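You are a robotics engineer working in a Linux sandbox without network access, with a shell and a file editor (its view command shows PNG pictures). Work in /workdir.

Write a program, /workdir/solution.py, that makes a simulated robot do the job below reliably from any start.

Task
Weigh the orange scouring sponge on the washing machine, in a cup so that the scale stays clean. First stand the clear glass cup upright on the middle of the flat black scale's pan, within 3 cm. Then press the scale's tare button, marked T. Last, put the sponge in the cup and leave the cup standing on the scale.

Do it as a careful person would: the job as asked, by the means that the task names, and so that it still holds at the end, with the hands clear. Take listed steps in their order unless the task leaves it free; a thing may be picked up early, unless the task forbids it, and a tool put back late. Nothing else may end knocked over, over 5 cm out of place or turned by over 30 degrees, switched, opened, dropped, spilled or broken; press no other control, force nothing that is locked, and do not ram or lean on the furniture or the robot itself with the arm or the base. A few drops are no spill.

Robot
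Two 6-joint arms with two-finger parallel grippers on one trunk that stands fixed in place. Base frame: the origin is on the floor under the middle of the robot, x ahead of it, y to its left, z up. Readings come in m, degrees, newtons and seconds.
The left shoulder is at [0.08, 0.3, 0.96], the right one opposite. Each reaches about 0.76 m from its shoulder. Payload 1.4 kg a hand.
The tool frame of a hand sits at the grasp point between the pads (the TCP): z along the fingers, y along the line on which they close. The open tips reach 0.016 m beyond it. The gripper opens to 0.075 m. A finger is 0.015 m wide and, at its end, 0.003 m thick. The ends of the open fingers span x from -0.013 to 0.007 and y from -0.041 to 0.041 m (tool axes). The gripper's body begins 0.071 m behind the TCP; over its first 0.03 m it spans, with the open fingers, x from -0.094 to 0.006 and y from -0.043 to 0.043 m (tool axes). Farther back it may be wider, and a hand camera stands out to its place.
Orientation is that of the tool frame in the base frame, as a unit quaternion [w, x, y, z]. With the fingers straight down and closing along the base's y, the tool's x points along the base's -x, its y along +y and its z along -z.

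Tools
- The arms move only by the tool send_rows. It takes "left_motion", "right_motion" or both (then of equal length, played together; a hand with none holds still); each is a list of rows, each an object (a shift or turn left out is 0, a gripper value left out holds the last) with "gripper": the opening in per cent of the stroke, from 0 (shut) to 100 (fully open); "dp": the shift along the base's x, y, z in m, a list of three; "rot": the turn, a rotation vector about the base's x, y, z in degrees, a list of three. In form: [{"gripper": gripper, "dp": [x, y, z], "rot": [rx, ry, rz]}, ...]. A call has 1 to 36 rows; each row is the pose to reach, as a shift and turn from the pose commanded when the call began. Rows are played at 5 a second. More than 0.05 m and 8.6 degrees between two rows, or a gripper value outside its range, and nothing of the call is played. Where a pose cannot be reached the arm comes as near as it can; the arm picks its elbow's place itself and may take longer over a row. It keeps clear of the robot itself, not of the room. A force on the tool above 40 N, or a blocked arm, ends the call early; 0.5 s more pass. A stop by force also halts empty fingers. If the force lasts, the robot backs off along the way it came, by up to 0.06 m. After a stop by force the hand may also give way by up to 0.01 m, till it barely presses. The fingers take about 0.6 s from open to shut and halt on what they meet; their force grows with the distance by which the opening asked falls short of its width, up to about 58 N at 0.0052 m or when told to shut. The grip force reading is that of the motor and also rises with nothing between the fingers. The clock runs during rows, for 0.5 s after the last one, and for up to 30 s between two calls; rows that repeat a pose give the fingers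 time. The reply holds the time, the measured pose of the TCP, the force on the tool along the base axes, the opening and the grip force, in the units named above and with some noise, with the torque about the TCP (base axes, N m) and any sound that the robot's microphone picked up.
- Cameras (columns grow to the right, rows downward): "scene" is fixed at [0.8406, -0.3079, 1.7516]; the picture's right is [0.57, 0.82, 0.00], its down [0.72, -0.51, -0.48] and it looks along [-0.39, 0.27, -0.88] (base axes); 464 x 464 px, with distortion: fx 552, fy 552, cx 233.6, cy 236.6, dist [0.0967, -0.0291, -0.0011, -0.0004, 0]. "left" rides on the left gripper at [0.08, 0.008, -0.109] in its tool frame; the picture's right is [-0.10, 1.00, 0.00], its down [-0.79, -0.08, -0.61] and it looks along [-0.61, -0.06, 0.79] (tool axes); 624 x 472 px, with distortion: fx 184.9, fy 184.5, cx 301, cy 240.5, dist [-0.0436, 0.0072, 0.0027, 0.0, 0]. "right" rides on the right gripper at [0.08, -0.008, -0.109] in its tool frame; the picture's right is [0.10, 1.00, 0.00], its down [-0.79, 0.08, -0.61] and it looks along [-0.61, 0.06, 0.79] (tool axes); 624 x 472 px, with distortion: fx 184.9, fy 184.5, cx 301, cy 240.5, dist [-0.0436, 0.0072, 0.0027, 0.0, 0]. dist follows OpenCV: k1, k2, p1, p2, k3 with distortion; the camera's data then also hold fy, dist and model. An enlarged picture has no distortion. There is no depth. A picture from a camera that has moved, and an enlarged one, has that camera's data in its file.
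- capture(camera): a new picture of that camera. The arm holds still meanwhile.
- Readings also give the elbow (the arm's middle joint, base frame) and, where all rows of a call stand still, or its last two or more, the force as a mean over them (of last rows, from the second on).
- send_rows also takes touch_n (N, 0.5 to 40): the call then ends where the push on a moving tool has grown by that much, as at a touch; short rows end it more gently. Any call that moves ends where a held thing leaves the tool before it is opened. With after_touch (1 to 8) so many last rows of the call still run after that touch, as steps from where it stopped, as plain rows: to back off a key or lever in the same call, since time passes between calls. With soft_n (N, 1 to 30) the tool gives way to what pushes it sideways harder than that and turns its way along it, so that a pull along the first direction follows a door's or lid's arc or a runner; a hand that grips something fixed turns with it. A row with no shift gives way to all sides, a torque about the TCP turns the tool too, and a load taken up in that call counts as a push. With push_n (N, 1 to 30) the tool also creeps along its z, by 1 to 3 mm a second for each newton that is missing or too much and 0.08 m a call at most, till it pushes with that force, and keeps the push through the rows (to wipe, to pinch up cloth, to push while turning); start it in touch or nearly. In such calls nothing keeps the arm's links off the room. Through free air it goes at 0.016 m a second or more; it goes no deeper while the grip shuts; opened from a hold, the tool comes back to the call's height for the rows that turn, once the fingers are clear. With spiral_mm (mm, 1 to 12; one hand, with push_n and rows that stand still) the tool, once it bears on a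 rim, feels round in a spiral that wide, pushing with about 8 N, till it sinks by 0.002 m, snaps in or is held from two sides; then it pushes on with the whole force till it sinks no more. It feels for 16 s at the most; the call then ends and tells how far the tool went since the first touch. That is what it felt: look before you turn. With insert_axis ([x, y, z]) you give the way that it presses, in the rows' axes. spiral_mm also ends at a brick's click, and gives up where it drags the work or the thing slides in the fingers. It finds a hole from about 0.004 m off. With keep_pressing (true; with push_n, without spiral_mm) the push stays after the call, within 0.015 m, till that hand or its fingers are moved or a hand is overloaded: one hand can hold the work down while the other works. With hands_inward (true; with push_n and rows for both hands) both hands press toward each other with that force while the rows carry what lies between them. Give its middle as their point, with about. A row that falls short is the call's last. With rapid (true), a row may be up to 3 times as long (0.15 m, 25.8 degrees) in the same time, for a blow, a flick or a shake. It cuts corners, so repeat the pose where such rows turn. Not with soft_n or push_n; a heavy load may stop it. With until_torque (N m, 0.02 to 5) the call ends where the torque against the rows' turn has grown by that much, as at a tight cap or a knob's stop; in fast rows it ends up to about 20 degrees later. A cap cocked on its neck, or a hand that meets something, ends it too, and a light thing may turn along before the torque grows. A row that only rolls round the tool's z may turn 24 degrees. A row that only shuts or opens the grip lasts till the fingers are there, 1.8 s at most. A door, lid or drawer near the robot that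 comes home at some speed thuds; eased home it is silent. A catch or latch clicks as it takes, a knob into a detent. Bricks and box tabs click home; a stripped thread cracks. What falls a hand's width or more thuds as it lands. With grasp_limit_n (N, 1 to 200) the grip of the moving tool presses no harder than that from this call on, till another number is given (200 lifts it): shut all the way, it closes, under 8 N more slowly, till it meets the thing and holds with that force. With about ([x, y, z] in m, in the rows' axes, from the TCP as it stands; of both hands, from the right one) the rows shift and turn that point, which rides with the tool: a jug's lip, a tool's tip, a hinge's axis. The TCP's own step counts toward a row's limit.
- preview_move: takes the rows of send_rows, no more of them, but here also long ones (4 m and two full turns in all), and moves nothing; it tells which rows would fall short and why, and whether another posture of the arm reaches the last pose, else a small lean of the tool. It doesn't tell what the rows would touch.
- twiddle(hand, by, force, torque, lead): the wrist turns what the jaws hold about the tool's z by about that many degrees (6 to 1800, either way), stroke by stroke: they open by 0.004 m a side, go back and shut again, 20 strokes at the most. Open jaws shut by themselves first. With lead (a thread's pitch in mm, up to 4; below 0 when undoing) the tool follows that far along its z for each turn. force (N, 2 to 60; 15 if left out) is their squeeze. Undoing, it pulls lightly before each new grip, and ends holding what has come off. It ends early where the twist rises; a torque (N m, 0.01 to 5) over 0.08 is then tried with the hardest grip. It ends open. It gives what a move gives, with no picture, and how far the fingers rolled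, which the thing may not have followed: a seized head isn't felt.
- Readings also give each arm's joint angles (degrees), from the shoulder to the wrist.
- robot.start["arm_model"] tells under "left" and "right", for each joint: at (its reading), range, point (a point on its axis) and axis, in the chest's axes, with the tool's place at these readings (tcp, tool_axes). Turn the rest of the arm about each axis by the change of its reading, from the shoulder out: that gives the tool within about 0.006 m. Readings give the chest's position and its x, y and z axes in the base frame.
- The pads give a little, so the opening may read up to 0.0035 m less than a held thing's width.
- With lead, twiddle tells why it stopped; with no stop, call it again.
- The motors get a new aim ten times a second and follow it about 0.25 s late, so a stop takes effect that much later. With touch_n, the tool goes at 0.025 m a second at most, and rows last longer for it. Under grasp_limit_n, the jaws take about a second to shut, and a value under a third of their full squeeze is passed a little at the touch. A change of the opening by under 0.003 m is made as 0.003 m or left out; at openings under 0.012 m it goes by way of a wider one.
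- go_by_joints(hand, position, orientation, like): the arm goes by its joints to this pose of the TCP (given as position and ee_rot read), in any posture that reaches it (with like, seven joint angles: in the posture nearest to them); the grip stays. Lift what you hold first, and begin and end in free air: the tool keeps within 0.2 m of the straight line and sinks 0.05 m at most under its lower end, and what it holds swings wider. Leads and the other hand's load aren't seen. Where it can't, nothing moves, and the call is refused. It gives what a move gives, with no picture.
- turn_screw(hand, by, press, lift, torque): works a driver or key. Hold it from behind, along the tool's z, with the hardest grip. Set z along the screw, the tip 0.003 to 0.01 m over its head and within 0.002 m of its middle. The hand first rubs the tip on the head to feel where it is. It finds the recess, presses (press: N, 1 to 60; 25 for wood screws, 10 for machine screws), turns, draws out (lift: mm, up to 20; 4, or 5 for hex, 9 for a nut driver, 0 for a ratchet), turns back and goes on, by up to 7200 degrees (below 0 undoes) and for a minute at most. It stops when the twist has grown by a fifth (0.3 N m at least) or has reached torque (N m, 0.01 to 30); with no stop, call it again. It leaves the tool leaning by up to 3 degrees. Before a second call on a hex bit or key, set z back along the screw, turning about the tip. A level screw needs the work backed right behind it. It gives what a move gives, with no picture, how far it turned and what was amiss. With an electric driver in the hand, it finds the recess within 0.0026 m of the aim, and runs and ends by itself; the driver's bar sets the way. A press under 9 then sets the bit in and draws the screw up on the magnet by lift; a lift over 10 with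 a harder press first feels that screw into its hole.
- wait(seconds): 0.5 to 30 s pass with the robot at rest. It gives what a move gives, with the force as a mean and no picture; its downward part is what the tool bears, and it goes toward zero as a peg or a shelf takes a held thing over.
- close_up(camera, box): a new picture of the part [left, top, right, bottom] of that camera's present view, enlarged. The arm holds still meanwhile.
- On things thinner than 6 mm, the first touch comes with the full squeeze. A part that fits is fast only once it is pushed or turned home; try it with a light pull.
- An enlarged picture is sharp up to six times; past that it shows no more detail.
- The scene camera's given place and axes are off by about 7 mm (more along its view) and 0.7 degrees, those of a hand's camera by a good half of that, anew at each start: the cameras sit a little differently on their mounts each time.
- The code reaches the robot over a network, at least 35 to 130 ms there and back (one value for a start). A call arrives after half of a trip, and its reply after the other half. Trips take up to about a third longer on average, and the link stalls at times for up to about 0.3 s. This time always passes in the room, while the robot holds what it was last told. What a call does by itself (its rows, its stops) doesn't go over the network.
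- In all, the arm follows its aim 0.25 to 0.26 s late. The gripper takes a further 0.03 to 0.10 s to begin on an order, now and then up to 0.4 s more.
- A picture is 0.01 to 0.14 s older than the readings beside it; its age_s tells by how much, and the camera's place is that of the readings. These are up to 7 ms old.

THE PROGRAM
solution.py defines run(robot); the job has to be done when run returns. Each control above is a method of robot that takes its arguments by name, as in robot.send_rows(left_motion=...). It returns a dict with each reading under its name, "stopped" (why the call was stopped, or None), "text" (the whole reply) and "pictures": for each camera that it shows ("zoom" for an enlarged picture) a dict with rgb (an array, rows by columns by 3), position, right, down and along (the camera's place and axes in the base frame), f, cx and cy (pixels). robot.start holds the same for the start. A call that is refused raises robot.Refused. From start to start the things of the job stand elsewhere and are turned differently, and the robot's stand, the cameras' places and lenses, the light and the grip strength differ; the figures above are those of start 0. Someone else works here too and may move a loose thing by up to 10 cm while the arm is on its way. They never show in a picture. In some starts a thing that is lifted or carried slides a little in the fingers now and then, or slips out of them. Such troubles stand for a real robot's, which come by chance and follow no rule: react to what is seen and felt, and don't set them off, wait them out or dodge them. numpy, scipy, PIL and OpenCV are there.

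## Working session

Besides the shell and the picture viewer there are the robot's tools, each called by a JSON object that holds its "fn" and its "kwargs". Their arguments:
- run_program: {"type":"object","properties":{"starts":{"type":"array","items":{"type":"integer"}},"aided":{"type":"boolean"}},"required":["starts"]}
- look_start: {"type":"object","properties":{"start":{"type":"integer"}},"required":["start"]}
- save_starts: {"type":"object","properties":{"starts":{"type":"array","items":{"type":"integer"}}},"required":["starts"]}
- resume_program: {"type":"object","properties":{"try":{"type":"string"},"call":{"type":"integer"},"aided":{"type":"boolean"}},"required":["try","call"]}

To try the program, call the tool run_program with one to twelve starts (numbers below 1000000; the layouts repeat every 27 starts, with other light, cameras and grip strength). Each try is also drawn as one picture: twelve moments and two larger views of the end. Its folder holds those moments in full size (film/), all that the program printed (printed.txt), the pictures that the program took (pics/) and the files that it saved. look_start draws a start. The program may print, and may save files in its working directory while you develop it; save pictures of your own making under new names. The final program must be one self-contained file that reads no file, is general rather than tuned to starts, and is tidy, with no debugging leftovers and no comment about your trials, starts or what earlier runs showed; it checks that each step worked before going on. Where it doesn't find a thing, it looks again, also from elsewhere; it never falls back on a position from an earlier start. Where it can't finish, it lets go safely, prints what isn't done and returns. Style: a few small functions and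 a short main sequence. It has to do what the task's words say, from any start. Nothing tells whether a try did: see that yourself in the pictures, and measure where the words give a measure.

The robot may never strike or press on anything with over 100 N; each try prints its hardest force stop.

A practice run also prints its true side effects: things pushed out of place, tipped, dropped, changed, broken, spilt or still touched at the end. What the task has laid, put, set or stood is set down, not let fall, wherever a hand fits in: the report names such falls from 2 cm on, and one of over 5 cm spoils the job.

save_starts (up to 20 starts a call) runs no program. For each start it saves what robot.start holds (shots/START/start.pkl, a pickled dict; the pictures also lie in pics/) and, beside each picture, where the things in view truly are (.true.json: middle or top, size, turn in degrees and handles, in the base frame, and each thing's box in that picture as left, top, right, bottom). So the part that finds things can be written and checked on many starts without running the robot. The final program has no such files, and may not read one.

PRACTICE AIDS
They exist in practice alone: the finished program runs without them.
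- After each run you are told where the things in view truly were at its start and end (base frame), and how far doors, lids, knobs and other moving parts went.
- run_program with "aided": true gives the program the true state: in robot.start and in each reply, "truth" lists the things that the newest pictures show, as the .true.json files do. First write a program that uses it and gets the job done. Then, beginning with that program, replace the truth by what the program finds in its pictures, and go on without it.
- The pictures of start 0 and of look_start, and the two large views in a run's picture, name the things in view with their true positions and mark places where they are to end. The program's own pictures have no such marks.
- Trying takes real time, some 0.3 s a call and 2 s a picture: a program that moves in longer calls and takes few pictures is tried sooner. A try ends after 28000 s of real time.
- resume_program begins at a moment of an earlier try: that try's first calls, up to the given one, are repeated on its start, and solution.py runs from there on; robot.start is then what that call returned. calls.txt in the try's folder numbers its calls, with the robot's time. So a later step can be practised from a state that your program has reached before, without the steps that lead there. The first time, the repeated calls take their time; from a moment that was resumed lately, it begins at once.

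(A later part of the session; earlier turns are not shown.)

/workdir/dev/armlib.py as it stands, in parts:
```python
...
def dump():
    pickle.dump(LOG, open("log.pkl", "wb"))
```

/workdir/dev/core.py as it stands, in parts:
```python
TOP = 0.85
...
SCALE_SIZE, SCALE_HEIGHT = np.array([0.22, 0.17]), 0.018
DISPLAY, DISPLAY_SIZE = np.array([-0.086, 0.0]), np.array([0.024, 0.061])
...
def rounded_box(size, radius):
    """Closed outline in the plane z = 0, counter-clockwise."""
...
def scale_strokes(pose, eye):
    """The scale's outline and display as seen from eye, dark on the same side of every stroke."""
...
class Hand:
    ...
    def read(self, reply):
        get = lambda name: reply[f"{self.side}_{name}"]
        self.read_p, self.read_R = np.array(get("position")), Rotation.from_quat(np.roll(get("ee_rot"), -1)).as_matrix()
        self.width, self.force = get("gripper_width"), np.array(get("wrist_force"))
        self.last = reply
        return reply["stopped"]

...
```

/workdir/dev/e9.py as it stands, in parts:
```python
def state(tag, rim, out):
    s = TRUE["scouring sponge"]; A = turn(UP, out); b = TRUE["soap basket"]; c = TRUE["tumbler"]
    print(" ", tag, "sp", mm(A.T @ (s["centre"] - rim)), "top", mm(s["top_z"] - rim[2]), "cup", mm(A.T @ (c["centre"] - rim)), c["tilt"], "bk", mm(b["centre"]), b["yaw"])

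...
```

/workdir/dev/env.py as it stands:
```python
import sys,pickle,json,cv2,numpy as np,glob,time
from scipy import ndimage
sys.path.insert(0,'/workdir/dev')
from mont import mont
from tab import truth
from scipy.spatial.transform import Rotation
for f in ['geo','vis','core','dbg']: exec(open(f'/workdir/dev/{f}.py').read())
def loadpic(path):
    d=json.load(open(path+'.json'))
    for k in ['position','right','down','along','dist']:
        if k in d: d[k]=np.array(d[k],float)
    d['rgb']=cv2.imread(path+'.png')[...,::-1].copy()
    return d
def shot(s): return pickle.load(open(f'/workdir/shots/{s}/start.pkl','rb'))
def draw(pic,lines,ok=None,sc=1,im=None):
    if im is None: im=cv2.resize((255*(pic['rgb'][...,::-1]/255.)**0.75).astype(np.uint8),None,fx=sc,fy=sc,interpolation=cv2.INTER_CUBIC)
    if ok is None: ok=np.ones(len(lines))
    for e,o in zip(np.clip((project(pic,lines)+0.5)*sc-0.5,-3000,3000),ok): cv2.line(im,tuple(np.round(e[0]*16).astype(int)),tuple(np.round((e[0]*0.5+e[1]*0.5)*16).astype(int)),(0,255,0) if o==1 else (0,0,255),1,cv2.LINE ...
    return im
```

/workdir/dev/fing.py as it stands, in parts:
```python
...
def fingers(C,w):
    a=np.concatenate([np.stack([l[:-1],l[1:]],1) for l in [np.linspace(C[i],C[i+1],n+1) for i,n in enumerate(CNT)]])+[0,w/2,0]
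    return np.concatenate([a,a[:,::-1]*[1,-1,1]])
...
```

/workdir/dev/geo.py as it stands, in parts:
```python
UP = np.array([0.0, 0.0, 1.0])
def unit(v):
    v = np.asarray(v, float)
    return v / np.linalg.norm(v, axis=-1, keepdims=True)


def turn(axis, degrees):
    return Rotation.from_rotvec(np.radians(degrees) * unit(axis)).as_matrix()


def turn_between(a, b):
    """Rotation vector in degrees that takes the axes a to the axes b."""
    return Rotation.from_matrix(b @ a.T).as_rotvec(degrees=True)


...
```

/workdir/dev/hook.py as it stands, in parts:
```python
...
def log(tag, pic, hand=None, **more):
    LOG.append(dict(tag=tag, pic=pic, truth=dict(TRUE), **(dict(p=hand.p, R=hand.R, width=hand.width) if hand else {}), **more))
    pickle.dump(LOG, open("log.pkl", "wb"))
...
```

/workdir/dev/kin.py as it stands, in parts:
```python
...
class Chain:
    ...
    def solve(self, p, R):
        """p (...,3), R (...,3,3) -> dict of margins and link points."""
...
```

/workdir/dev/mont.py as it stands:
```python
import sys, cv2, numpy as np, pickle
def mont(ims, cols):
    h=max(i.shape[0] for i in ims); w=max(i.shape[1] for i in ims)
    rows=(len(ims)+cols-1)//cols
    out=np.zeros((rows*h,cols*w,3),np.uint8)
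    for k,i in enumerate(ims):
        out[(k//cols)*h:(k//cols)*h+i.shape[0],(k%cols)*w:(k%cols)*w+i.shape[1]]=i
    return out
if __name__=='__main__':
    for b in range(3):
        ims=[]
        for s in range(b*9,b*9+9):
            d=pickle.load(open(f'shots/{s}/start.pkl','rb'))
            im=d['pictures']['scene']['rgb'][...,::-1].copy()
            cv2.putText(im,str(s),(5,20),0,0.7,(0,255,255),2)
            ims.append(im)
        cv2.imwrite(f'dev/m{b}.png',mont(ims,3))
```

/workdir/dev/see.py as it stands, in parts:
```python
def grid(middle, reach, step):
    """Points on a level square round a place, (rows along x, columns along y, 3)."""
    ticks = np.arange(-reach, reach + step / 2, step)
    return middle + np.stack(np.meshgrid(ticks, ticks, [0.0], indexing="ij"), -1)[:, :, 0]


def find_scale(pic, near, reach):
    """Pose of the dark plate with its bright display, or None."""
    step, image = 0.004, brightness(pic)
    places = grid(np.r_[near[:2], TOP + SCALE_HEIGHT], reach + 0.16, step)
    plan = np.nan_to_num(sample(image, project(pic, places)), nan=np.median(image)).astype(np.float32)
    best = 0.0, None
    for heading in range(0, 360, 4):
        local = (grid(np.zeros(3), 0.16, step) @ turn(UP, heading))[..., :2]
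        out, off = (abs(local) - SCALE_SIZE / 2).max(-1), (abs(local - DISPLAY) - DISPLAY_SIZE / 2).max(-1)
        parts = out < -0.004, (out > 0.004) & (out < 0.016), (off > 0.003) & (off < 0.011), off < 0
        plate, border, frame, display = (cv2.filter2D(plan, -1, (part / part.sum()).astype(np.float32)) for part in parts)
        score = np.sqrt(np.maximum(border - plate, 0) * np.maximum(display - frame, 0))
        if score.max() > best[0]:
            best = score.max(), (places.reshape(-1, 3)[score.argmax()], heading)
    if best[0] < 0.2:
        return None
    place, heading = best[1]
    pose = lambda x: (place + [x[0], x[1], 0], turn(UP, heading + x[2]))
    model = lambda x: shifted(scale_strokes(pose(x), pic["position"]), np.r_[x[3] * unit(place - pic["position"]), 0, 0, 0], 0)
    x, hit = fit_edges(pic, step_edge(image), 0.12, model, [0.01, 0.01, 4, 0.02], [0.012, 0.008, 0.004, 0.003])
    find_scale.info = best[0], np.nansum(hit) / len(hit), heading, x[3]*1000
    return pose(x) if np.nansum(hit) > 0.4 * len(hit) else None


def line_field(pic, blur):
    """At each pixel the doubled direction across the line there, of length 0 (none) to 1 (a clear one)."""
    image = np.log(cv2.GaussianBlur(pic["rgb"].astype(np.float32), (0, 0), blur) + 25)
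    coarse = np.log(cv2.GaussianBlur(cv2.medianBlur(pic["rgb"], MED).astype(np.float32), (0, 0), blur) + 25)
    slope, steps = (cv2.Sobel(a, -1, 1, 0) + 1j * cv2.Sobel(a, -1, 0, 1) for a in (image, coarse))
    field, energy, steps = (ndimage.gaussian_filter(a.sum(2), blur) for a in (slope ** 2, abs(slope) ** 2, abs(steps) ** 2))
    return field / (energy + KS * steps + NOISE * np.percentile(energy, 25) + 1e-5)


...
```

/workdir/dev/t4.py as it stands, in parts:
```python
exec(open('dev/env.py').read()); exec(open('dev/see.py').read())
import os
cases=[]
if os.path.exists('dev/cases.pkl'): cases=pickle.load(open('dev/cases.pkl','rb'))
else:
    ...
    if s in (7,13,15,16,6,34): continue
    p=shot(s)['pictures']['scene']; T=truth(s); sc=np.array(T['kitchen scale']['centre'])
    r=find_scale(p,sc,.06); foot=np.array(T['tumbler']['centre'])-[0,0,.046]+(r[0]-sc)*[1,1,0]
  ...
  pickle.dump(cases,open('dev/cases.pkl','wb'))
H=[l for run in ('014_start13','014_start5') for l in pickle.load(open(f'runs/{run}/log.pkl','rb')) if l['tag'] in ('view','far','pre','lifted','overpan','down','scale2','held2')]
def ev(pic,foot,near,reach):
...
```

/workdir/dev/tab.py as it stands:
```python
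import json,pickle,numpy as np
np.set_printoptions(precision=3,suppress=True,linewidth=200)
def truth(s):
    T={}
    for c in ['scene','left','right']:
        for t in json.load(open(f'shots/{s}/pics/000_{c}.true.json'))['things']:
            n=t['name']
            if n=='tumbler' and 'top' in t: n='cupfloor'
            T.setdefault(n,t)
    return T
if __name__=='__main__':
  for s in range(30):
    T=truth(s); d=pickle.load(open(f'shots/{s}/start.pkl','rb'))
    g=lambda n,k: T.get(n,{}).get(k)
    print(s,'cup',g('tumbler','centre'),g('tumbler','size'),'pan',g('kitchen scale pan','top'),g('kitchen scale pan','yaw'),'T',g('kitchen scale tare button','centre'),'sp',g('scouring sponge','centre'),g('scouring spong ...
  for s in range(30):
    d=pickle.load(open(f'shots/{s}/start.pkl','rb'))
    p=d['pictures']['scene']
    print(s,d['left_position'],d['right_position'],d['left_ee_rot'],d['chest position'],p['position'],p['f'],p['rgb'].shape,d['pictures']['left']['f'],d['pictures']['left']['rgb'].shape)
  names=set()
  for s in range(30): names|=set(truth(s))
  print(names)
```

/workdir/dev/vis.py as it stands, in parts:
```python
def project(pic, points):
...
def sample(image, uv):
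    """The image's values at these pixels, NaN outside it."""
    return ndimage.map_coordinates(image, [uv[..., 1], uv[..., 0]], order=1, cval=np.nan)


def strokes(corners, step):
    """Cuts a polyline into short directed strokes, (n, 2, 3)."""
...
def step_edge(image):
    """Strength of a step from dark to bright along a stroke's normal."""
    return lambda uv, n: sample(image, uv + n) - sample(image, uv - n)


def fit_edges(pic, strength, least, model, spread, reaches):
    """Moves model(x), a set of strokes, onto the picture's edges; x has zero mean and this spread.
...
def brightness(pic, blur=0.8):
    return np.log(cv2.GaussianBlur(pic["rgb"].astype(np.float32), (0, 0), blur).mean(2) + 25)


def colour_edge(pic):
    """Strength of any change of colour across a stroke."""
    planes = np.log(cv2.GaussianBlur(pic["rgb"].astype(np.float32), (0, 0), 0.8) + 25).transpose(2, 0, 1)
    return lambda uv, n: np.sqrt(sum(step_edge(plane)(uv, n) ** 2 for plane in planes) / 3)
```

View /workdir/dev/m.png

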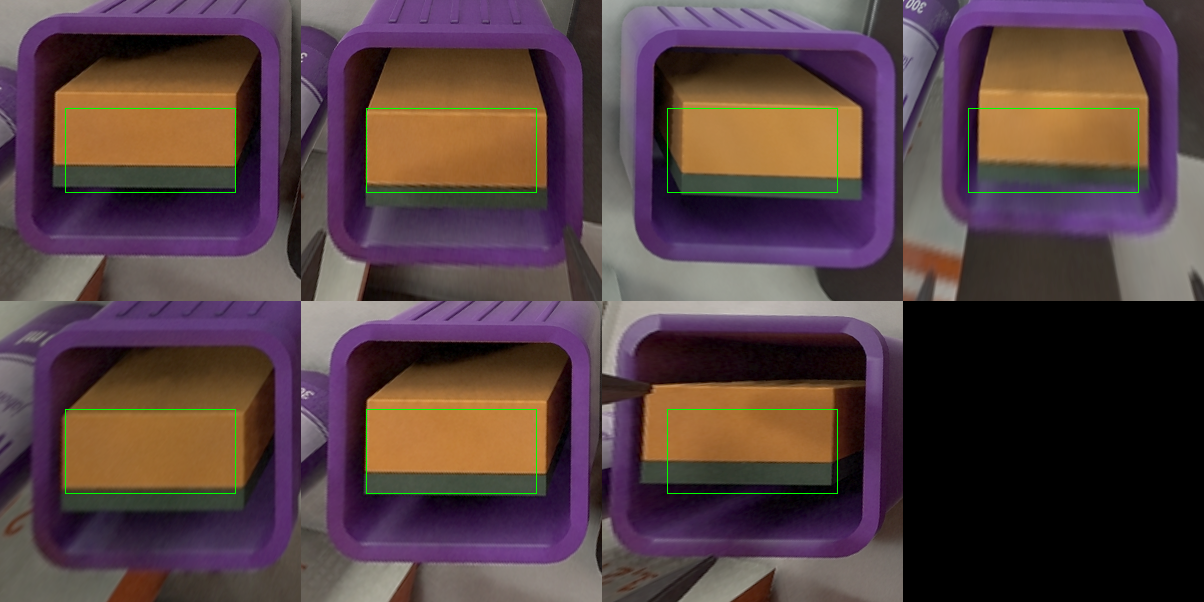

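```bash
cd /workdir && python3 - <<'E'
s=open('dev/see.py').read()
a=s.index('def find_scale'); b=s.index('def line_field')
s=s[:a]+'''def match(pic, image, near, reach, size, contrasts):
    """Score, place and heading of a level pattern that fits within `size`.

    contrasts(xy) lists pairs of its parts; in each pair the first is the brighter one in the image."""
    step, best = size / 70, (0.0, near, 0)
    places = grid(near, reach + size / 2, step)
    plan = np.nan_to_num(sample(image, project(pic, places)), nan=np.median(image)).astype(np.float32)
    for heading in range(0, 360, 4):
        pairs = contrasts((grid(np.zeros(3), size / 2, step) @ turn(UP, heading))[..., :2])
        score = np.prod([np.maximum(cv2.filter2D(plan, -1, a / a.sum() - b / b.sum()), 0) for a, b in pairs], axis=0)
        if score.max() > best[0]:
            best = score.max(), places.reshape(-1, 3)[score.argmax()], heading
    return best


def outside(xy, middle, size):
    """How far points lie outside a rectangle; below 0 within it."""
    return (abs(xy - middle) - size / 2).max(-1)


def refine(pic, strength, least, outline, place, heading, depth):
    """Fits outline(pose) of a level thing to the picture's edges; gives its pose and the share that fits."""
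    pose = lambda x: (place + [x[0], x[1], 0], turn(UP, heading + x[2]))
    model = lambda x: outline(pose(x)) + x[3] * unit(place - pic["position"])
    x, hit = fit_edges(pic, strength, least, model, [0.01, 0.01, 4, depth], [0.008, 0.005, 0.003, 0.002])
    refine.x = x
    return pose(x), np.nansum(hit) / len(hit)


def find_scale(pic, near, reach):
    """Pose of the dark plate with its bright display, or None."""
    def contrasts(xy):
        plate, display = outside(xy, 0, SCALE_SIZE), outside(xy, DISPLAY, DISPLAY_SIZE)
        return (abs(plate - 0.01) < 0.006, plate < -0.004), (display < 0, abs(display - 0.007) < 0.004)
    image = brightness(pic)
    score, place, heading = match(pic, image, np.r_[near[:2], TOP + SCALE_HEIGHT], reach, 0.3, contrasts)
    pose, share = refine(pic, step_edge(image), 0.12, lambda pose: scale_strokes(pose, pic["position"]), place, heading, 0.02)
    find_scale.info = score, share, refine.x[3] * 1000
    return pose if score > 0.05 and share > 0.45 else None


def sponge_colours(pic):
    """1 where the picture has the sponge's orange, -1 where it has its dark green."""
    rgb = cv2.GaussianBlur(pic["rgb"].astype(np.float32), (0, 0), 1.0)
    hue, saturation, value = cv2.cvtColor(rgb, cv2.COLOR_RGB2HSV).transpose(2, 0, 1)
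    orange = (abs(hue - 32) < 9.5) & (saturation > 0.55) & (value > 35)
    green = (rgb[..., 1] > 1.1 * np.sqrt(rgb[..., 0] * rgb[..., 2])) & (hue > 55) & (value < 100)
    return orange.astype(np.float32) - green


def find_sponge(pic, near, reach):
    """Pose of the top of the sponge standing on its long edge (x toward its green side), or None."""
    def contrasts(xy):
        foam, pad = outside(xy, *FOAM), outside(xy, *PAD)
        return (foam < 0, (abs(foam - 0.003) < 0.003)), (foam < 0, pad < 0)

    def outline(pose):
        return np.concatenate([strokes(rounded_box(size, 0) + [*middle, 0], 0.003) for middle, size in (FOAM, PAD)]) @ pose[1].T + pose[0]
    score, place, heading = match(pic, sponge_colours(pic), near, reach, 0.1, contrasts)
    pose, share = refine(pic, colour_edge(pic), 0.04, outline, place, heading, 0.005)
    find_sponge.info = score, share, refine.x[3] * 1000
    find_sponge.lines = outline(pose) + refine.x[3] * unit(place - pic["position"])
    return pose if score > 0.6 and share > 0.5 else None


'''+s[b:]+'''FOAM, PAD = (np.array([-0.004, 0]), np.array([0.0285, 0.0705])), (np.array([0.0143, 0]), np.array([0.008, 0.0705]))
'''
open('dev/see.py','w').write(s)
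E
cat > dev/t5.py <<'E'
exec(open('dev/env.py').read()); exec(open('dev/see.py').read())
def rep(name,pic,T,off,near,reach):
    c=np.r_[T['scouring sponge']['centre'][:2],.914]+off; A=turn(UP,T['soap basket']['yaw']+90); t=time.time()
    r=find_sponge(pic,c if near is None else near,reach)
    print(name,None if r is None else (np.round(1000*A.T@(r[0]-c))[:2],turn_between(A,r[1])[2].round()),np.round(find_sponge.info,2),round(time.time()-t,1))
if 'h' in sys.argv[1]:
 for run in sys.argv[2:]:
  for l in pickle.load(open(f'runs/{run}/log.pkl','rb')):
    if l['tag'] in ('sview','spre','scale2','survey'): rep(run+' '+l['tag'],l['pic'],l['truth'],0,None,.11)
if 's' in sys.argv[1]:
  for s,p,foot,near in pickle.load(open('dev/cases.pkl','rb')):
    T=truth(s); rep(s,p,T,(near-T['kitchen scale']['centre'])*[1,1,0],near+[0,0,.064],.3)
E
python3 dev/t5.py hs 014_start13 014_start5 014_start1 015_start13
```

```text
014_start13 scale2 (array([9., 8.]), np.float64(-0.0)) [ 1.56  0.97 -4.82] 0.4
014_start13 survey (array([ 1., -3.]), np.float64(1.0)) [ 0.78  0.96 -9.47] 0.4
014_start13 sview (array([-4., -2.]), np.float64(-1.0)) [ 1.76  1.   -7.45] 0.4
014_start13 spre (array([4., 2.]), np.float64(-1.0)) [ 1.49  1.   -4.83] 0.4
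014_start5 scale2 (array([-7., -6.]), np.float64(-0.0)) [ 0.73  0.99 -5.04] 0.4
014_start5 survey None [ 0.24  0.36 -3.12] 0.4
014_start5 sview (array([-0.,  8.]), np.float64(-2.0)) [ 1.62  0.98 -4.49] 0.4
014_start5 spre (array([-4.,  4.]), np.float64(-2.0)) [1.06 0.97 4.21] 0.4
014_start1 scale2 (array([-0.,  6.]), np.float64(1.0)) [ 1.25  0.96 -4.94] 0.4
014_start1 survey (array([-36.,  48.]), np.float64(-4.0)) [0.68 0.53 3.59] 0.4
014_start1 sview (array([4., 1.]), np.float64(0.0)) [  1.62   0.99 -10.59] 0.4
015_start13 sview (array([-2.,  2.]), np.float64(-1.0)) [ 1.74  1.   -6.36] 0.4
015_start13 spre (array([-7., -6.]), np.float64(-1.0)) [  1.87   0.92 -12.76] 0.4
0 (array([-2., -0.]), np.float64(0.0)) [ 1.64  1.   -8.82] 1.5
1 (array([1., 1.]), np.float64(1.0)) [ 0.88  0.97 -6.31] 1.5
2 (array([0., 4.]), np.float64(0.0)) [1.   0.98 2.91] 1.5
3 (array([3., 2.]), np.float64(1.0)) [0.79 1.   1.64] 1.5
4 (array([-1., -4.]), np.float64(-0.0)) [ 1.28  0.93 -7.47] 1.5
5 None [ 0.53  0.64 -3.24] 1.5
8 (array([ 1., -1.]), np.float64(0.0)) [  1.09   0.95 -10.56] 1.5
9 (array([ 2., -1.]), np.float64(1.0)) [  1.79   1.   -15.5 ] 1.5
10 (array([ 0., -3.]), np.float64(0.0)) [  1.18   0.98 -13.6 ] 1.6
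11 (array([1., 3.]), np.float64(1.0)) [0.97 0.96 2.32] 1.6
12 (array([1., 0.]), np.float64(0.0)) [ 0.71  0.93 -5.08] 1.6
14 (array([-3., -8.]), np.float64(-1.0)) [  1.57   0.92 -14.97] 1.6
17 (array([-1.,  0.]), np.float64(0.0)) [ 1.92  0.99 -2.5 ] 1.6
18 (array([-0.,  3.]), np.float64(0.0)) [ 1.78  0.99 -0.13] 1.6
19 (array([-1.,  0.]), np.float64(-0.0)) [  1.43   1.   -10.4 ] 1.6
20 (array([ -2., -12.]), np.float64(-0.0)) [ 1.93  0.84 -7.93] 1.6
21 (array([-0.,  1.]), np.float64(0.0)) [ 0.67  0.69 -5.06] 1.6
22 (array([-0., -1.]), np.float64(0.0)) [  1.9    1.   -10.85] 1.6
23 (array([-0., -5.]), np.float64(-0.0)) [  0.9    0.94 -10.87] 1.6
24 (array([ 0., -2.]), np.float64(0.0)) [  1.89   0.99 -13.26] 1.6
25 (array([-1.,  1.]), np.float64(-0.0)) [  1.76   1.   -11.01] 1.5
26 (array([ 1., -3.]), np.float64(1.0)) [  1.9    1.   -13.44] 1.5
27 (array([-2.,  3.]), np.float64(-1.0)) [  1.66   1.   -10.19] 1.5
28 (array([ 1., -1.]), np.float64(-0.0)) [  1.03   0.97 -10.67] 1.6
29 (array([-0., -0.]), np.float64(-0.0)) [ 1.12  0.97 -2.82] 1.6
30 (array([-2., -3.]), np.float64(-0.0)) [ 0.98  0.95 -9.58] 1.6
31 (array([-1., -3.]), np.float64(-0.0)) [  1.39   0.9  -11.81] 1.6
32 (array([-3.,  1.]), np.float64(-1.0)) [ 1.89  1.   -5.83] 1.6
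33 (array([ 1., -3.]), np.float64(0.0)) [  1.04   0.98 -14.95] 1.6
35 (array([-1., -4.]), np.float64(-1.0)) [  0.8    0.95 -11.03] 1.6
36 (array([-2., -1.]), np.float64(-1.0)) [  1.69   1.   -19.26] 1.6
37 (array([ 1., -0.]), np.float64(0.0)) [  1.2    0.97 -10.43] 1.5
38 (array([1., 1.]), np.float64(1.0)) [ 1.15  0.98 -3.28] 1.5
39 (array([1., 3.]), np.float64(-0.0)) [ 1.92  0.84 -2.19] 1.6
```

```bash
cd /workdir && python3 - <<'E'
exec(open('dev/env.py').read()); exec(open('dev/see.py').read())
ims=[]
for run in ('014_start1','014_start5','014_start13'):
  for l in pickle.load(open(f'runs/{run}/log.pkl','rb')):
    if l['tag']=='survey':
        pic=l['pic']; sc=l['truth']['kitchen scale']; scale=np.r_[sc['centre'][:2],.868],turn(UP,sc['yaw']+90)
        r=find_scale(pic,scale[0],.08); print(run,r and (r[0]-scale[0],turn_between(scale[1],r[1])),find_scale.info)
        ims.append(draw(pic,scale_strokes(scale,pic['position'])))
cv2.imwrite('dev/m.png',mont([cv2.resize(i,(500,378)) for i in ims],3))
E
```

```text
014_start1 None (np.float32(0.21042176), np.float64(0.14814814814814814), np.float64(3.5537197784136936))
014_start5 (array([0.0001, 0.0003, 0.    ]), array([0.    , 0.    , 0.0316])) (np.float32(0.77364653), np.float64(0.808641975308642), np.float64(-0.23872685181848438))
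014_start13 (array([ 0., -0.,  0.]), array([0.    , 0.    , 0.0004])) (np.float32(0.682686), np.float64(0.9506172839506173), np.float64(0.008650501403697962))
```

View /workdir/dev/m.png

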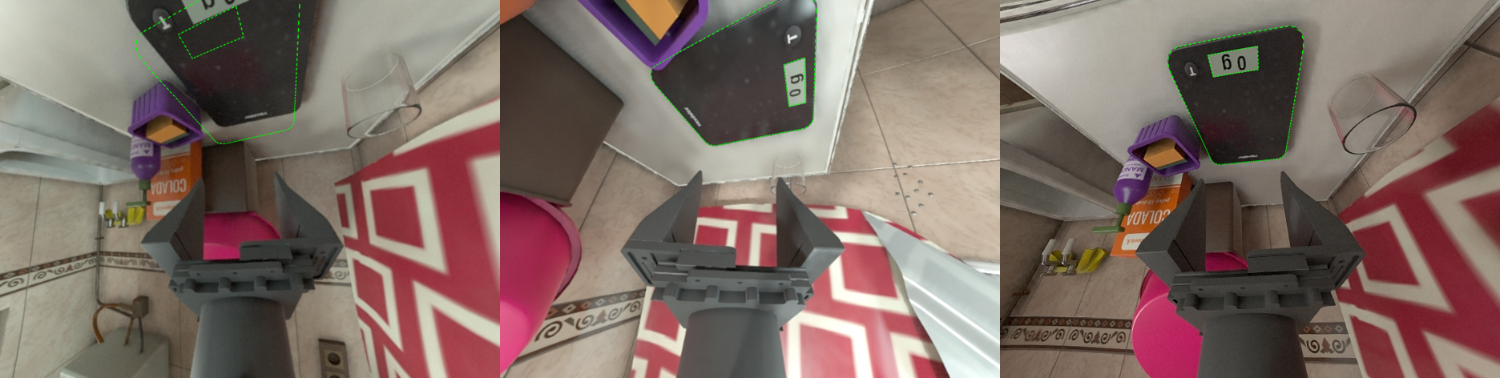

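```bash
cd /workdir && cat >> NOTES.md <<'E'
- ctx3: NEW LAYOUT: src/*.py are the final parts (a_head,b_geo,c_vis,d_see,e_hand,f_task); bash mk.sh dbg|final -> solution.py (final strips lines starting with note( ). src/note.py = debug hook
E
mkdir -p src && cat > mk.sh <<'E'
#!/bin/bash
cd /workdir
if [ "$1" = final ]; then cat src/[a-f]_*.py | grep -v '^ *note(' > solution.py
else cat src/[a-f]_*.py src/note.py "${@:2}" > solution.py; fi
python3 -c "import ast;ast.parse(open('solution.py').read())" && wc -l solution.py
E
cat > src/a_head.py <<'E'
"""Weighs the sponge in the glass: stands the glass on the scale, presses tare, puts the sponge in."""
import cv2
import numpy as np
from scipy import ndimage
from scipy.spatial.transform import Rotation

# Lengths are in metres, angles in degrees. A pose is a pair of a place and a matrix of axes.
UP = np.array([0.0, 0.0, 1.0])
TOP = 0.85

# The scale, about the middle of its plate, with x away from its display.
SCALE_SIZE, SCALE_HEIGHT = np.array([0.22, 0.17]), 0.018
DISPLAY = np.array([-0.086, 0.0]), np.array([0.024, 0.061])
PAN, TARE = np.array([0.018, 0.0, 0.0]), np.array([-0.086, -0.055, 0.003])

CUP_HEIGHT, CUP_RADIUS, CUP_FOOT = 0.092, 0.039, 0.0345

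# The sponge on its long edge, about the middle of its top, with x toward its green pad.
SPONGE_LENGTH, SPONGE_HEIGHT, SPONGE_TOP = 0.072, 0.063, TOP + 0.066
FOAM = np.array([-0.0042, 0.0]), np.array([0.029, SPONGE_LENGTH])
PAD = np.array([0.0145, 0.0]), np.array([0.0084, SPONGE_LENGTH])

# The hand, in tool axes, and the lag of each joint behind its aim.
OPEN = 0.075
TIP, CAMERA = np.array([0.007, 0.0, 0.015]), np.array([0.088, 0.0, -0.12])
FINGER = np.array([[0.0077, 0.0201, -0.045], [0.0073, 0.0069, -0.013], [0.0069, 0.0024, 0.0147],
                   [0.006, 0.0001, 0.0153], [-0.0054, -0.0004, 0.0129], [-0.0409, 0.0009, -0.03]])
JOINT_LAG = np.array([0.27, 1.0, 0.8, 0.65, 0.45, 0.35])


class Unfinished(Exception):
    """A step that could not be done."""


E
cat > src/b_geo.py <<'E'
# ---- Geometry

def unit(v):
    v = np.asarray(v, float)
    return v / np.linalg.norm(v, axis=-1, keepdims=True)


def apart(a, b):
    """Level distance between two places."""
    return np.linalg.norm((a - b)[:2])


def turn(axis, degrees):
    return Rotation.from_rotvec(np.radians(degrees) * unit(axis)).as_matrix()


def turn_between(a, b):
    """The rotation vector that takes the axes a to the axes b."""
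    return Rotation.from_matrix(b @ a.T).as_rotvec(degrees=True)


def ahead(heading, forward, left=0.0, up=0.0):
    return turn(UP, heading) @ [forward, left, up]


def placed(pose, points):
    return points @ pose[1].T + pose[0]


def grid(middle, reach, step):
    """Points on a level square round a place, rows along x and columns along y."""
    ticks = step * np.arange(-round(reach / step), round(reach / step) + 1)
    return middle + np.stack(np.meshgrid(ticks, ticks, [0.0], indexing="ij"), -1)[:, :, 0]


def block(middle, reach, height):
    """27 points that fill a block round a place."""
    return middle + (np.array(list(np.ndindex(3, 3, 3))) - 1) * [reach, reach, height]


def outside(xy, middle, size):
    """How far points lie outside a rectangle; below 0 within it."""
    return (abs(xy - middle) - size / 2).max(-1)


def strokes(corners, step):
    """Cuts a polyline into short directed strokes, (n, 2, 3)."""
    corners, out = np.asarray(corners, float), []
    for a, b in zip(corners, corners[1:]):
        line = np.linspace(a, b, max(1, round(np.linalg.norm(b - a) / step)) + 1)
        out.append(np.stack([line[:-1], line[1:]], 1))
    return np.concatenate(out)


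def rectangle(middle, size, step, radius=0.0):
    """Strokes counter-clockwise round a level rectangle with rounded corners."""
    corners = []
    for k, sign in enumerate([(1, 1), (-1, 1), (-1, -1), (1, -1)]):
        for a in np.radians(90 * k + np.linspace(0, 90, 5 if radius else 1)):
            corners.append([*(middle + sign * (size / 2 - radius) + radius * np.array([np.cos(a), np.sin(a)])), 0])
    return strokes(corners + corners[:1], step)


def ring(radius, height, count):
    a = np.linspace(0, 2 * np.pi, count + 1)
    return strokes(np.c_[radius * np.cos(a), radius * np.sin(a), np.full(count + 1, height)], 1.0)


E
cat > src/c_vis.py <<'E'
# ---- Pictures

def project(pic, points):
    d = np.asarray(points) - pic["position"]
    depth = np.maximum(d @ pic["along"], 1e-3)
    x, y = d @ pic["right"] / depth, d @ pic["down"] / depth
    k1, k2, p1, p2, k3 = pic.get("dist", np.zeros(5))
    r2 = np.minimum(x * x + y * y, 9.0)
    g = 1 + r2 * (k1 + r2 * (k2 + r2 * k3))
    u = x * g + 2 * p1 * x * y + p2 * (r2 + 2 * x * x)
    v = y * g + p1 * (r2 + 2 * y * y) + 2 * p2 * x * y
    return np.stack([pic["cx"] + pic["f"] * u, pic["cy"] + pic.get("fy", pic["f"]) * v], -1)


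def reframe(pic, R, p):
    """The picture with its camera turned by R and then shifted by p."""
    return {**pic, "position": R @ pic["position"] + p, **{k: R @ pic[k] for k in ("right", "down", "along")}}


def take(robot, camera, view, points=None):
    """A new picture; enlarged to these points, as `view` shows them, if any are given."""
    if points is None:
        return robot.capture(camera=camera)["pictures"][camera]
    size = np.array(view["rgb"].shape[1::-1])
    uv = np.clip(project(view, np.reshape(points, (-1, 3))), 0, size)
    half = size / 2 * np.clip(max(1.15 * np.ptp(uv, axis=0) / size), 1 / 6, 1)
    middle = np.clip((uv.min(0) + uv.max(0)) / 2, half, size - half)
    return robot.close_up(camera=camera, box=[int(v) for v in (*(middle - half), *(middle + half))])["pictures"]["zoom"]


def sample(image, uv, beyond=np.nan):
    return ndimage.map_coordinates(image, [uv[..., 1], uv[..., 0]], order=1, cval=beyond)


def log_colours(rgb, blur=0.8):
    return np.log(cv2.GaussianBlur(rgb.astype(np.float32), (0, 0), blur) + 25)


def step_edge(image):
    """Strength of a step from dark to bright along a stroke's normal."""
    return lambda uv, n: sample(image, uv + n) - sample(image, uv - n)


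def colour_edge(pic):
    """Strength of any change of colour across a stroke."""
    planes = log_colours(pic["rgb"]).transpose(2, 0, 1)
    return lambda uv, n: np.sqrt(sum(step_edge(plane)(uv, n) ** 2 for plane in planes) / 3)


def fit_edges(pic, strength, least, model, spread, reaches, start=0.0):
    """Moves the strokes model(x) onto the picture's edges; x has zero mean and this spread.

    Returns x and the share of the strokes that then lie on an edge."""
    spread = np.asarray(spread, float)
    x = np.zeros(len(spread)) + start
    for reach in reaches:
        lines = model(x)
        ends = project(pic, lines)
        mid, n = project(pic, lines.mean(1)), unit((ends[:, 1] - ends[:, 0])[:, ::-1] * [-1, 1] + 1e-9)
        wide = np.maximum(2.5, reach * pic["f"] / np.linalg.norm(lines.mean(1) - pic["position"], axis=1))
        s = wide[:, None] * np.linspace(-1, 1, 4 * int(min(wide.max(), 60)) + 1)
        g = np.nan_to_num(strength(mid[:, None] + s[..., None] * n[:, None], n[:, None]))
        rows, k = np.arange(len(g)), (g * (1 - 0.4 * (s / wide[:, None]) ** 2)).argmax(1)
        found = g[rows, k] > least
        w = np.maximum(g - 0.6 * g[rows, k, None], 0) * (abs(s - s[rows, k, None]) < 2.1) + 1e-12
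        edge = mid + n * ((w * s).sum(1) / w.sum(1))[:, None]

        def miss(x):
            return np.sum((project(pic, model(x).mean(1)) - edge) * n, 1) / np.maximum(0.5, wide / 5)
        for _ in range(6):
            r = miss(x)
            J = np.stack([miss(x + 1e-3 * e) - r for e in np.diag(spread)], 1) * 1e3
            w = found / (1 + r * r) ** 1.5
            x = x - spread * np.linalg.solve(J.T @ (w[:, None] * J) + np.eye(len(x)), J.T @ (w * r) + x / spread)
    return x, np.mean(found & (abs(miss(x)) < 2))


def match(pic, image, near, reach, size, contrasts):
    """Score and pose of a level pattern that fits within `size`.

    contrasts(xy) lists pairs of its parts; of each pair the first is the brighter in the image."""
    step, best = size / 70, (0.0, (near, np.eye(3)))
    places = grid(near, reach + size / 2, step)
    plan = sample(image, project(pic, places), np.median(image)).astype(np.float32)
    for axes in (turn(UP, heading) for heading in range(0, 360, 4)):
        pairs = contrasts((grid(np.zeros(3), size / 2, step) @ axes)[..., :2])
        score = np.prod([np.maximum(cv2.filter2D(plan, -1, a / a.sum() - b / b.sum()), 0) for a, b in pairs], axis=0)
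        if score.max() > best[0]:
            best = score.max(), (places.reshape(-1, 3)[score.argmax()], axes)
    return best


def refine(pic, strength, least, outline, pose, depth):
    """Fits outline(pose) of a level thing to the edges, letting its distance be off by about `depth`.

    Returns its pose, the shift along the view that its size asks for, and the share that fits."""
    sight = unit(pose[0] - pic["position"])

    def moved(x):
        return pose[0] + [x[0], x[1], 0], turn(UP, x[2]) @ pose[1]
    x, share = fit_edges(pic, strength, least, lambda x: outline(moved(x)) + x[3] * sight,
                         [0.01, 0.01, 4, depth], [0.008, 0.005, 0.003, 0.002])
    return moved(x), x[3] * sight, share


def line_field(pic, blur):
    """At each pixel the doubled direction across the thin line there, of length 0 (none) to 1 (a clear one)."""
    slope, steps = (cv2.Sobel(image, -1, 1, 0) + 1j * cv2.Sobel(image, -1, 0, 1)
                    for image in (log_colours(pic["rgb"], blur), log_colours(cv2.medianBlur(pic["rgb"], 7), blur)))
    field, energy, steps = (ndimage.gaussian_filter(a.sum(2), blur) for a in (slope ** 2, abs(slope) ** 2, abs(steps) ** 2))
    return field / (energy + steps + 2 * np.percentile(energy, 25) + 1e-5)


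def best_place(pic, field, lines, places):
    """The mean agreement with the picture's lines, and the place, at which these strokes agree best."""
    places = places.reshape(-1, 3)
    ends = project(pic, places[:, None, None] + lines)
    way = (ends[..., 1, :] - ends[..., 0, :]) @ [1, 1j] + 1e-9
    score = -(sample(field, ends.mean(-2), 0) * np.conj(way / abs(way)) ** 2).real.mean(1)
    return score.max(), places[score.argmax()]


E
cat > src/d_see.py <<'E'
# ---- The things in the pictures. A camera is a Hand or the Scene.

class Scene:
    def __init__(self, robot):
        self.robot, self.view = robot, take(robot, "scene", None)

    def look(self, points=None):
        return take(self.robot, "scene", self.view, points)


def scale_strokes(scale, eye):
    """The scale's plate and display as seen from eye, dark on the same side of every stroke."""
    plate = placed(scale, rectangle(0, SCALE_SIZE, 0.006, 0.02))
    outward = np.cross(plate[:, 1] - plate[:, 0], UP)
    plate[..., 2] -= np.where(np.sum(outward * (eye - plate[:, 0]), 1) > 0, 0.004, 0.0005)[:, None]
    return np.concatenate([plate, placed(scale, rectangle(*DISPLAY, 0.004))[:, ::-1]])


def spot_scale(camera, near, reach):
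    """Pose of the dark plate with its bright display, or None."""
    def contrasts(xy):
        plate, display = outside(xy, 0, SCALE_SIZE), outside(xy, *DISPLAY)
        return (abs(plate - 0.01) < 0.006, plate < -0.004), (display < 0, abs(display - 0.007) < 0.004)
    pic = camera.look()
    image = log_colours(pic["rgb"]).mean(2)
    score, pose = match(pic, image, np.r_[near[:2], TOP + SCALE_HEIGHT], reach, 0.3, contrasts)
    pose, _, share = refine(pic, step_edge(image), 0.12, lambda pose: scale_strokes(pose, pic["position"]), pose, 0.02)
    note("scale", pic, camera, pose[0], score, share)
    return pose if score > 0.1 and share > 0.45 else None


def ground(scale, place):
    """The point on the scale's plate, or else on the machine's top, under a place."""
    on_scale = outside(((place - scale[0]) @ scale[1])[:2], 0, SCALE_SIZE) < 0
    return np.r_[place[:2], TOP + SCALE_HEIGHT * on_scale]


def cup_strokes(foot, eye):
    """The lines of the upright glass about its foot, as seen from eye: rim, sides, floor and foot."""
    x, distance = unit((eye - foot) * [1, 1, 0]), apart(eye, foot)
    cos = np.clip((CUP_FOOT + (CUP_RADIUS - CUP_FOOT) * (eye - foot)[2] / CUP_HEIGHT) / distance, 0, 1)
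    sides = [strokes([CUP_FOOT * out, CUP_RADIUS * out + CUP_HEIGHT * UP], 0.006)
             for out in (cos * x + sign * np.sqrt(1 - cos ** 2) * np.cross(UP, x) for sign in (-1, 1))]
    return np.concatenate([ring(CUP_RADIUS, CUP_HEIGHT, 40), *sides, ring(0.033, 0.012, 16), ring(CUP_FOOT, 0, 16)])


def check_cup(camera, foot, least=0.4):
    """The glass's foot if an enlarged picture shows it close to this place, or None."""
    pic = camera.look(block(foot + CUP_HEIGHT / 2 * UP, 0.06, 0.065))
    lines, sight = cup_strokes(foot, pic["position"]), unit(foot - pic["position"])
    _, found = best_place(pic, line_field(pic, 2.0), lines, grid(block(foot, 0, 0.005)[:3, None, None], 0.018, 0.002))
    field = line_field(pic, 0.8)
    for step in (0.002, 0.001, 0.0005):
        score, found = best_place(pic, field, lines, grid(found + step * sight * np.arange(-3, 4, 1.5)[:, None, None, None], step, step / 2))
    note("cup", pic, camera, found, score)
    return found if score > least else None


def spot_cup(camera, scale, near, reach):
    """The foot of the upright glass within reach of a place, or None."""
    pic = camera.look(block(ground(scale, near) + CUP_HEIGHT / 2 * UP, reach + 0.04, 0.05))
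    pixel = np.linalg.norm(near - pic["position"]) / pic["f"]
    field, tiles = line_field(pic, max(0.8, 0.00135 / pixel)), grid(near, reach, 0.048).reshape(-1, 3)
    guesses = [best_place(pic, field, cup_strokes(tile, pic["position"])[::2], grid(tile, 0.024, 0.003))
               for tile in (ground(scale, tile) for tile in tiles)]
    note("cups", pic, camera, None, *sorted([g[0] for g in guesses])[::-1][:3])
    checked = (check_cup(camera, ground(scale, guess)) for _, guess in sorted(guesses, key=lambda g: -g[0])[:6])
    return next((foot for foot in checked if foot is not None), None)


def sponge_colours(pic):
    """1 where the picture has the sponge's orange, -1 where it has its dark green."""
    rgb = cv2.GaussianBlur(pic["rgb"].astype(np.float32), (0, 0), 1.0)
    hue, saturation, value = cv2.cvtColor(rgb, cv2.COLOR_RGB2HSV).transpose(2, 0, 1)
    orange = (abs(hue - 32) < 9.5) & (saturation > 0.55) & (value > 35)
    green = (rgb[..., 1] > 1.1 * np.sqrt(rgb[..., 0] * rgb[..., 2])) & (hue > 55) & (value < 100)
    return orange.astype(np.float32) - green


def spot_sponge(camera, near, reach):
    """Pose of the sponge standing on its long edge within reach of a place, or None."""
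    def contrasts(xy):
        foam, pad = outside(xy, *FOAM), outside(xy, *PAD)
        return (foam < 0, abs(foam - 0.003) < 0.003), (foam < 0, pad < 0)
    near = np.r_[near[:2], SPONGE_TOP]
    pic, outline = camera.look(block(near, reach + 0.04, 0.01)), np.concatenate([rectangle(*part, 0.003) for part in (FOAM, PAD)])
    score, pose = match(pic, sponge_colours(pic), near, reach, 0.1, contrasts)
    pose, nearer, share = refine(pic, colour_edge(pic), 0.04, lambda pose: placed(pose, outline), pose, 0.005)
    note("sponge", pic, camera, pose[0] + nearer, score, share)
    return (pose[0] + nearer, pose[1]) if score > 0.45 and share > 0.6 else None


def covered(pic, points):
    """Mask of the smallest convex patch of the picture that holds these points."""
    hull = cv2.convexHull(np.clip(project(pic, np.reshape(points, (-1, 3))), -5000, 5000).astype(np.int32))
    return cv2.fillConvexPoly(np.zeros(pic["rgb"].shape[:2], np.uint8), hull, 1) > 0


def sponge_at_cup(camera, foot):
    """How much of the glass the sponge fills in the picture, and how much sticks out, as shares of the glass."""
    pic = camera.look(block(foot + CUP_HEIGHT * 0.7 * UP, 0.065, 0.075))
    glass = covered(pic, foot + np.r_[ring(CUP_FOOT, 0, 24), ring(CUP_RADIUS + 0.002, CUP_HEIGHT + 0.002, 24)])
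    patches, _ = ndimage.label(ndimage.binary_opening(sponge_colours(pic) > 0, iterations=3))
    sponge = np.isin(patches, patches[glass & (patches > 0)])
    note("fill", pic, camera, None, np.sum(sponge & glass) / glass.sum(), np.sum(sponge & ~glass) / glass.sum())
    return np.sum(sponge & glass) / max(1, glass.sum()), np.sum(sponge & ~glass) / max(1, glass.sum())


E
cat > src/e_hand.py <<'E'
# ---- The arm

class Chain:
    """Closed-form kinematics of one arm, built from its arm model."""

    def __init__(self, model, chest):
        point, axis = np.array(model["point"]) + chest, np.array(model["axis"])
        tcp, axes = np.array(model["tcp"]) + chest, np.array(model["tool_axes"]).T
        along = np.linalg.lstsq(np.c_[axis[5], -axis[6]], point[6] - point[5], rcond=None)[0][0]
        wrist = point[5] + along * axis[5]
        self.base = np.r_[point[0][:2], point[1][2]]
        self.ahead, *self.links = np.linalg.norm(np.diff([self.base, *point[[1, 3, 4]], wrist], axis=0), axis=1)
        self.wrist = axes.T @ (wrist - tcp)
        joints = [0, 1, 3, 4, 5, 6]
        self.low, self.high = np.array(model["range"])[joints].T + self.angles(tcp, axes) - np.array(model["at"])[joints]
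        self.low[2] = 0.0

    def angles(self, p, R):
        """Joint angles for a pose; the elbow's is 0 where it is out of reach."""
        upper, fore, link = self.links
        w = p + R @ self.wrist - self.base
        heading = np.arctan2(w[1], w[0])
        slope, swing, roll = Rotation.from_matrix(turn(UP, -np.degrees(heading)) @ R).as_euler("YXZ")
        slope %= 2 * np.pi
        out, up = np.hypot(*w[:2]) - self.ahead - link * np.sin(slope), w[2] - link * np.cos(slope)
        elbow = np.arccos(np.clip((out ** 2 + up ** 2 - upper ** 2 - fore ** 2) / (2 * upper * fore), -1, 1))
        lift = np.arctan2(out, up) - np.arctan2(fore * np.sin(elbow), upper + fore * np.cos(elbow))
        return np.degrees([heading, lift, elbow, slope - lift - elbow, -swing, roll])

    def pose(self, q):
        slopes = np.radians(np.cumsum(q[1:4]))
        R = turn(UP, q[0]) @ Rotation.from_euler("YXZ", [sum(q[1:4]), -q[4], q[5]], degrees=True).as_matrix()
        w = ahead(q[0], self.ahead + self.links @ np.sin(slopes), 0, self.links @ np.cos(slopes))
        return self.base + w - R @ self.wrist, R


class Hand:
    """One arm. Its pose p, R is the reading, corrected by what its camera has seen."""

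    def __init__(self, robot, side):
        self.robot, self.side = robot, side
        self.chain = Chain(robot.start["arm_model"][side], np.array(robot.start["chest position"]))
        self.shift, self.tilt, self.mount = np.zeros(3), np.eye(3), np.zeros(3)
        self.read(robot.start)
        self.aim, self.sag, self.taken_at = (self.p, self.R), np.zeros(6), None
        self.lens = reframe(robot.start["pictures"][side], self.R.T, -self.R.T @ self.p)

    @property
    def p(self):
        return self.read_p + self.shift

    @property
    def R(self):
        return self.tilt @ self.read_R

    def read(self, reply):
        self.read_p = np.array(reply[f"{self.side}_position"])
        self.read_R = Rotation.from_quat(np.roll(reply[f"{self.side}_ee_rot"], -1)).as_matrix()
        self.width, self.heard = reply[f"{self.side}_gripper_width"], str(reply.get("heard"))
        note("reply", reply, self)

    def angles(self, p, R):
        return self.chain.angles(p - self.shift, self.tilt.T @ R)

    def reaches(self, poses, room=5):
        """Whether every joint keeps that many degrees from its limits at these poses."""
        q = np.array([self.angles(*pose) for pose in poses])
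        return min(np.min(q - self.chain.low), np.min(self.chain.high - q), 0.4 * q[:, 2].min()) > room

    def bearing(self, p):
        return np.degrees(np.arctan2(*(p - self.shift - self.chain.base)[1::-1]))

    def send(self, rows, **options):
        """Plays rows. True if they only ended since something soft gave way between the fingers."""
        reply = self.robot.send_rows(**{f"{self.side}_motion": rows}, **options)
        self.read(reply)
        self.stopped = reply["stopped"]
        if self.stopped:
            self.aim = self.read_p, self.read_R
        return "left the tool" in str(self.stopped) and self.width > 0.002

    def jaws(self, width, rows=3, **options):
        for _ in range(3):
            if not self.send([dict(gripper=100 * width / OPEN)] * rows, **options):
                break

    def rows_to(self, p, R, step):
        """Rows for a straight move. Each joint is led by its friction's lag, and let go at the end."""
        rot = turn_between(self.R, R)
        n = int(np.clip(np.ceil(max(np.linalg.norm(p - self.p) / step, np.linalg.norm(rot) / 4)), 1, 32))
        path = np.array([self.angles(self.p + t * (p - self.p), Rotation.from_rotvec(t * rot, True).as_matrix() @ self.R)
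                         for t in np.linspace(0, 1, n + 1)])
        lead = JOINT_LAG * np.tanh(np.diff(path, axis=0) * min(n, 4) / 0.25)
        (p0, R0), rows = self.aim, []
        for q in [path[0] + 0.8 * lead[0], *(path[1:] + lead), path[-1] + lead[-1], path[-1]]:
            self.aim = self.chain.pose(np.clip(q + self.sag, self.chain.low + 2, self.chain.high - 2))
            rows.append(dict(dp=(self.aim[0] - p0).tolist(), rot=turn_between(R0, self.aim[1]).tolist()))
        return rows

    def move(self, p, R, step=0.025):
        for _ in range(3):
            if not self.send(self.rows_to(p, R, step)):
                break

    def settle(self, p, R, step=0.025, within=0.002):
        """Moves through free air until the hand is there, learning how far a load makes it sag."""
        for _ in range(4):
            self.move(p, R, step)
            if self.stopped or np.linalg.norm(p - self.p) < within:
                break
            self.sag = np.clip(self.sag + 0.4 * (self.angles(p, R) - self.angles(self.p, self.R)), -2.5, 2.5)

    def view(self):
        return reframe(self.lens, self.R, self.p + self.R @ self.mount)

    def look(self, points=None):
        """A new picture with the camera's corrected place."""
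        pic = take(self.robot, self.side, self.view(), points)
        now, on_tool = (np.c_[view["right"], view["down"], view["along"]] for view in (pic, self.lens))
        self.read_R = Rotation.from_matrix(now @ np.linalg.inv(on_tool)).as_matrix()
        self.read_p = pic["position"] - self.read_R @ self.lens["position"]
        return {**pic, **{k: self.view()[k] for k in ("position", "right", "down", "along")}}

    def finger_strokes(self):
        one = strokes(FINGER, 0.003) + [0, self.width / 2, 0]
        return placed((self.p, self.R), np.concatenate([one, one[:, ::-1] * [1, -1, 1]]))

    def measure_mount(self):
        """Finds how the camera sits on the hand from where it sees the fingers. True if it did."""
        pic = self.look(self.finger_strokes())
        lines = self.finger_strokes()
        x, share = fit_edges(pic, colour_edge(pic), 0.06, lambda x: lines + x, [0.004] * 3, [0.01, 0.006, 0.003, 0.002, 0.002])
        note("mount", pic, self, None, share, *(1000 * self.R.T @ x))
        if share > 0.7:
            self.mount = self.mount - self.R.T @ x
        return share > 0.7

    def locate(self, scale, reach=0.0):
        """Corrects the hand's pose by the scale's outline, sought that far off. True if it was found."""
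        pic = self.look()
        lines, edge = scale_strokes(scale, pic["position"]) - self.p, step_edge(log_colours(pic["rgb"]).mean(2))
        fits = [fit_edges(pic, edge, 0.12, lambda x: placed((self.p + x[:3], Rotation.from_rotvec(x[3:]).as_matrix()), lines),
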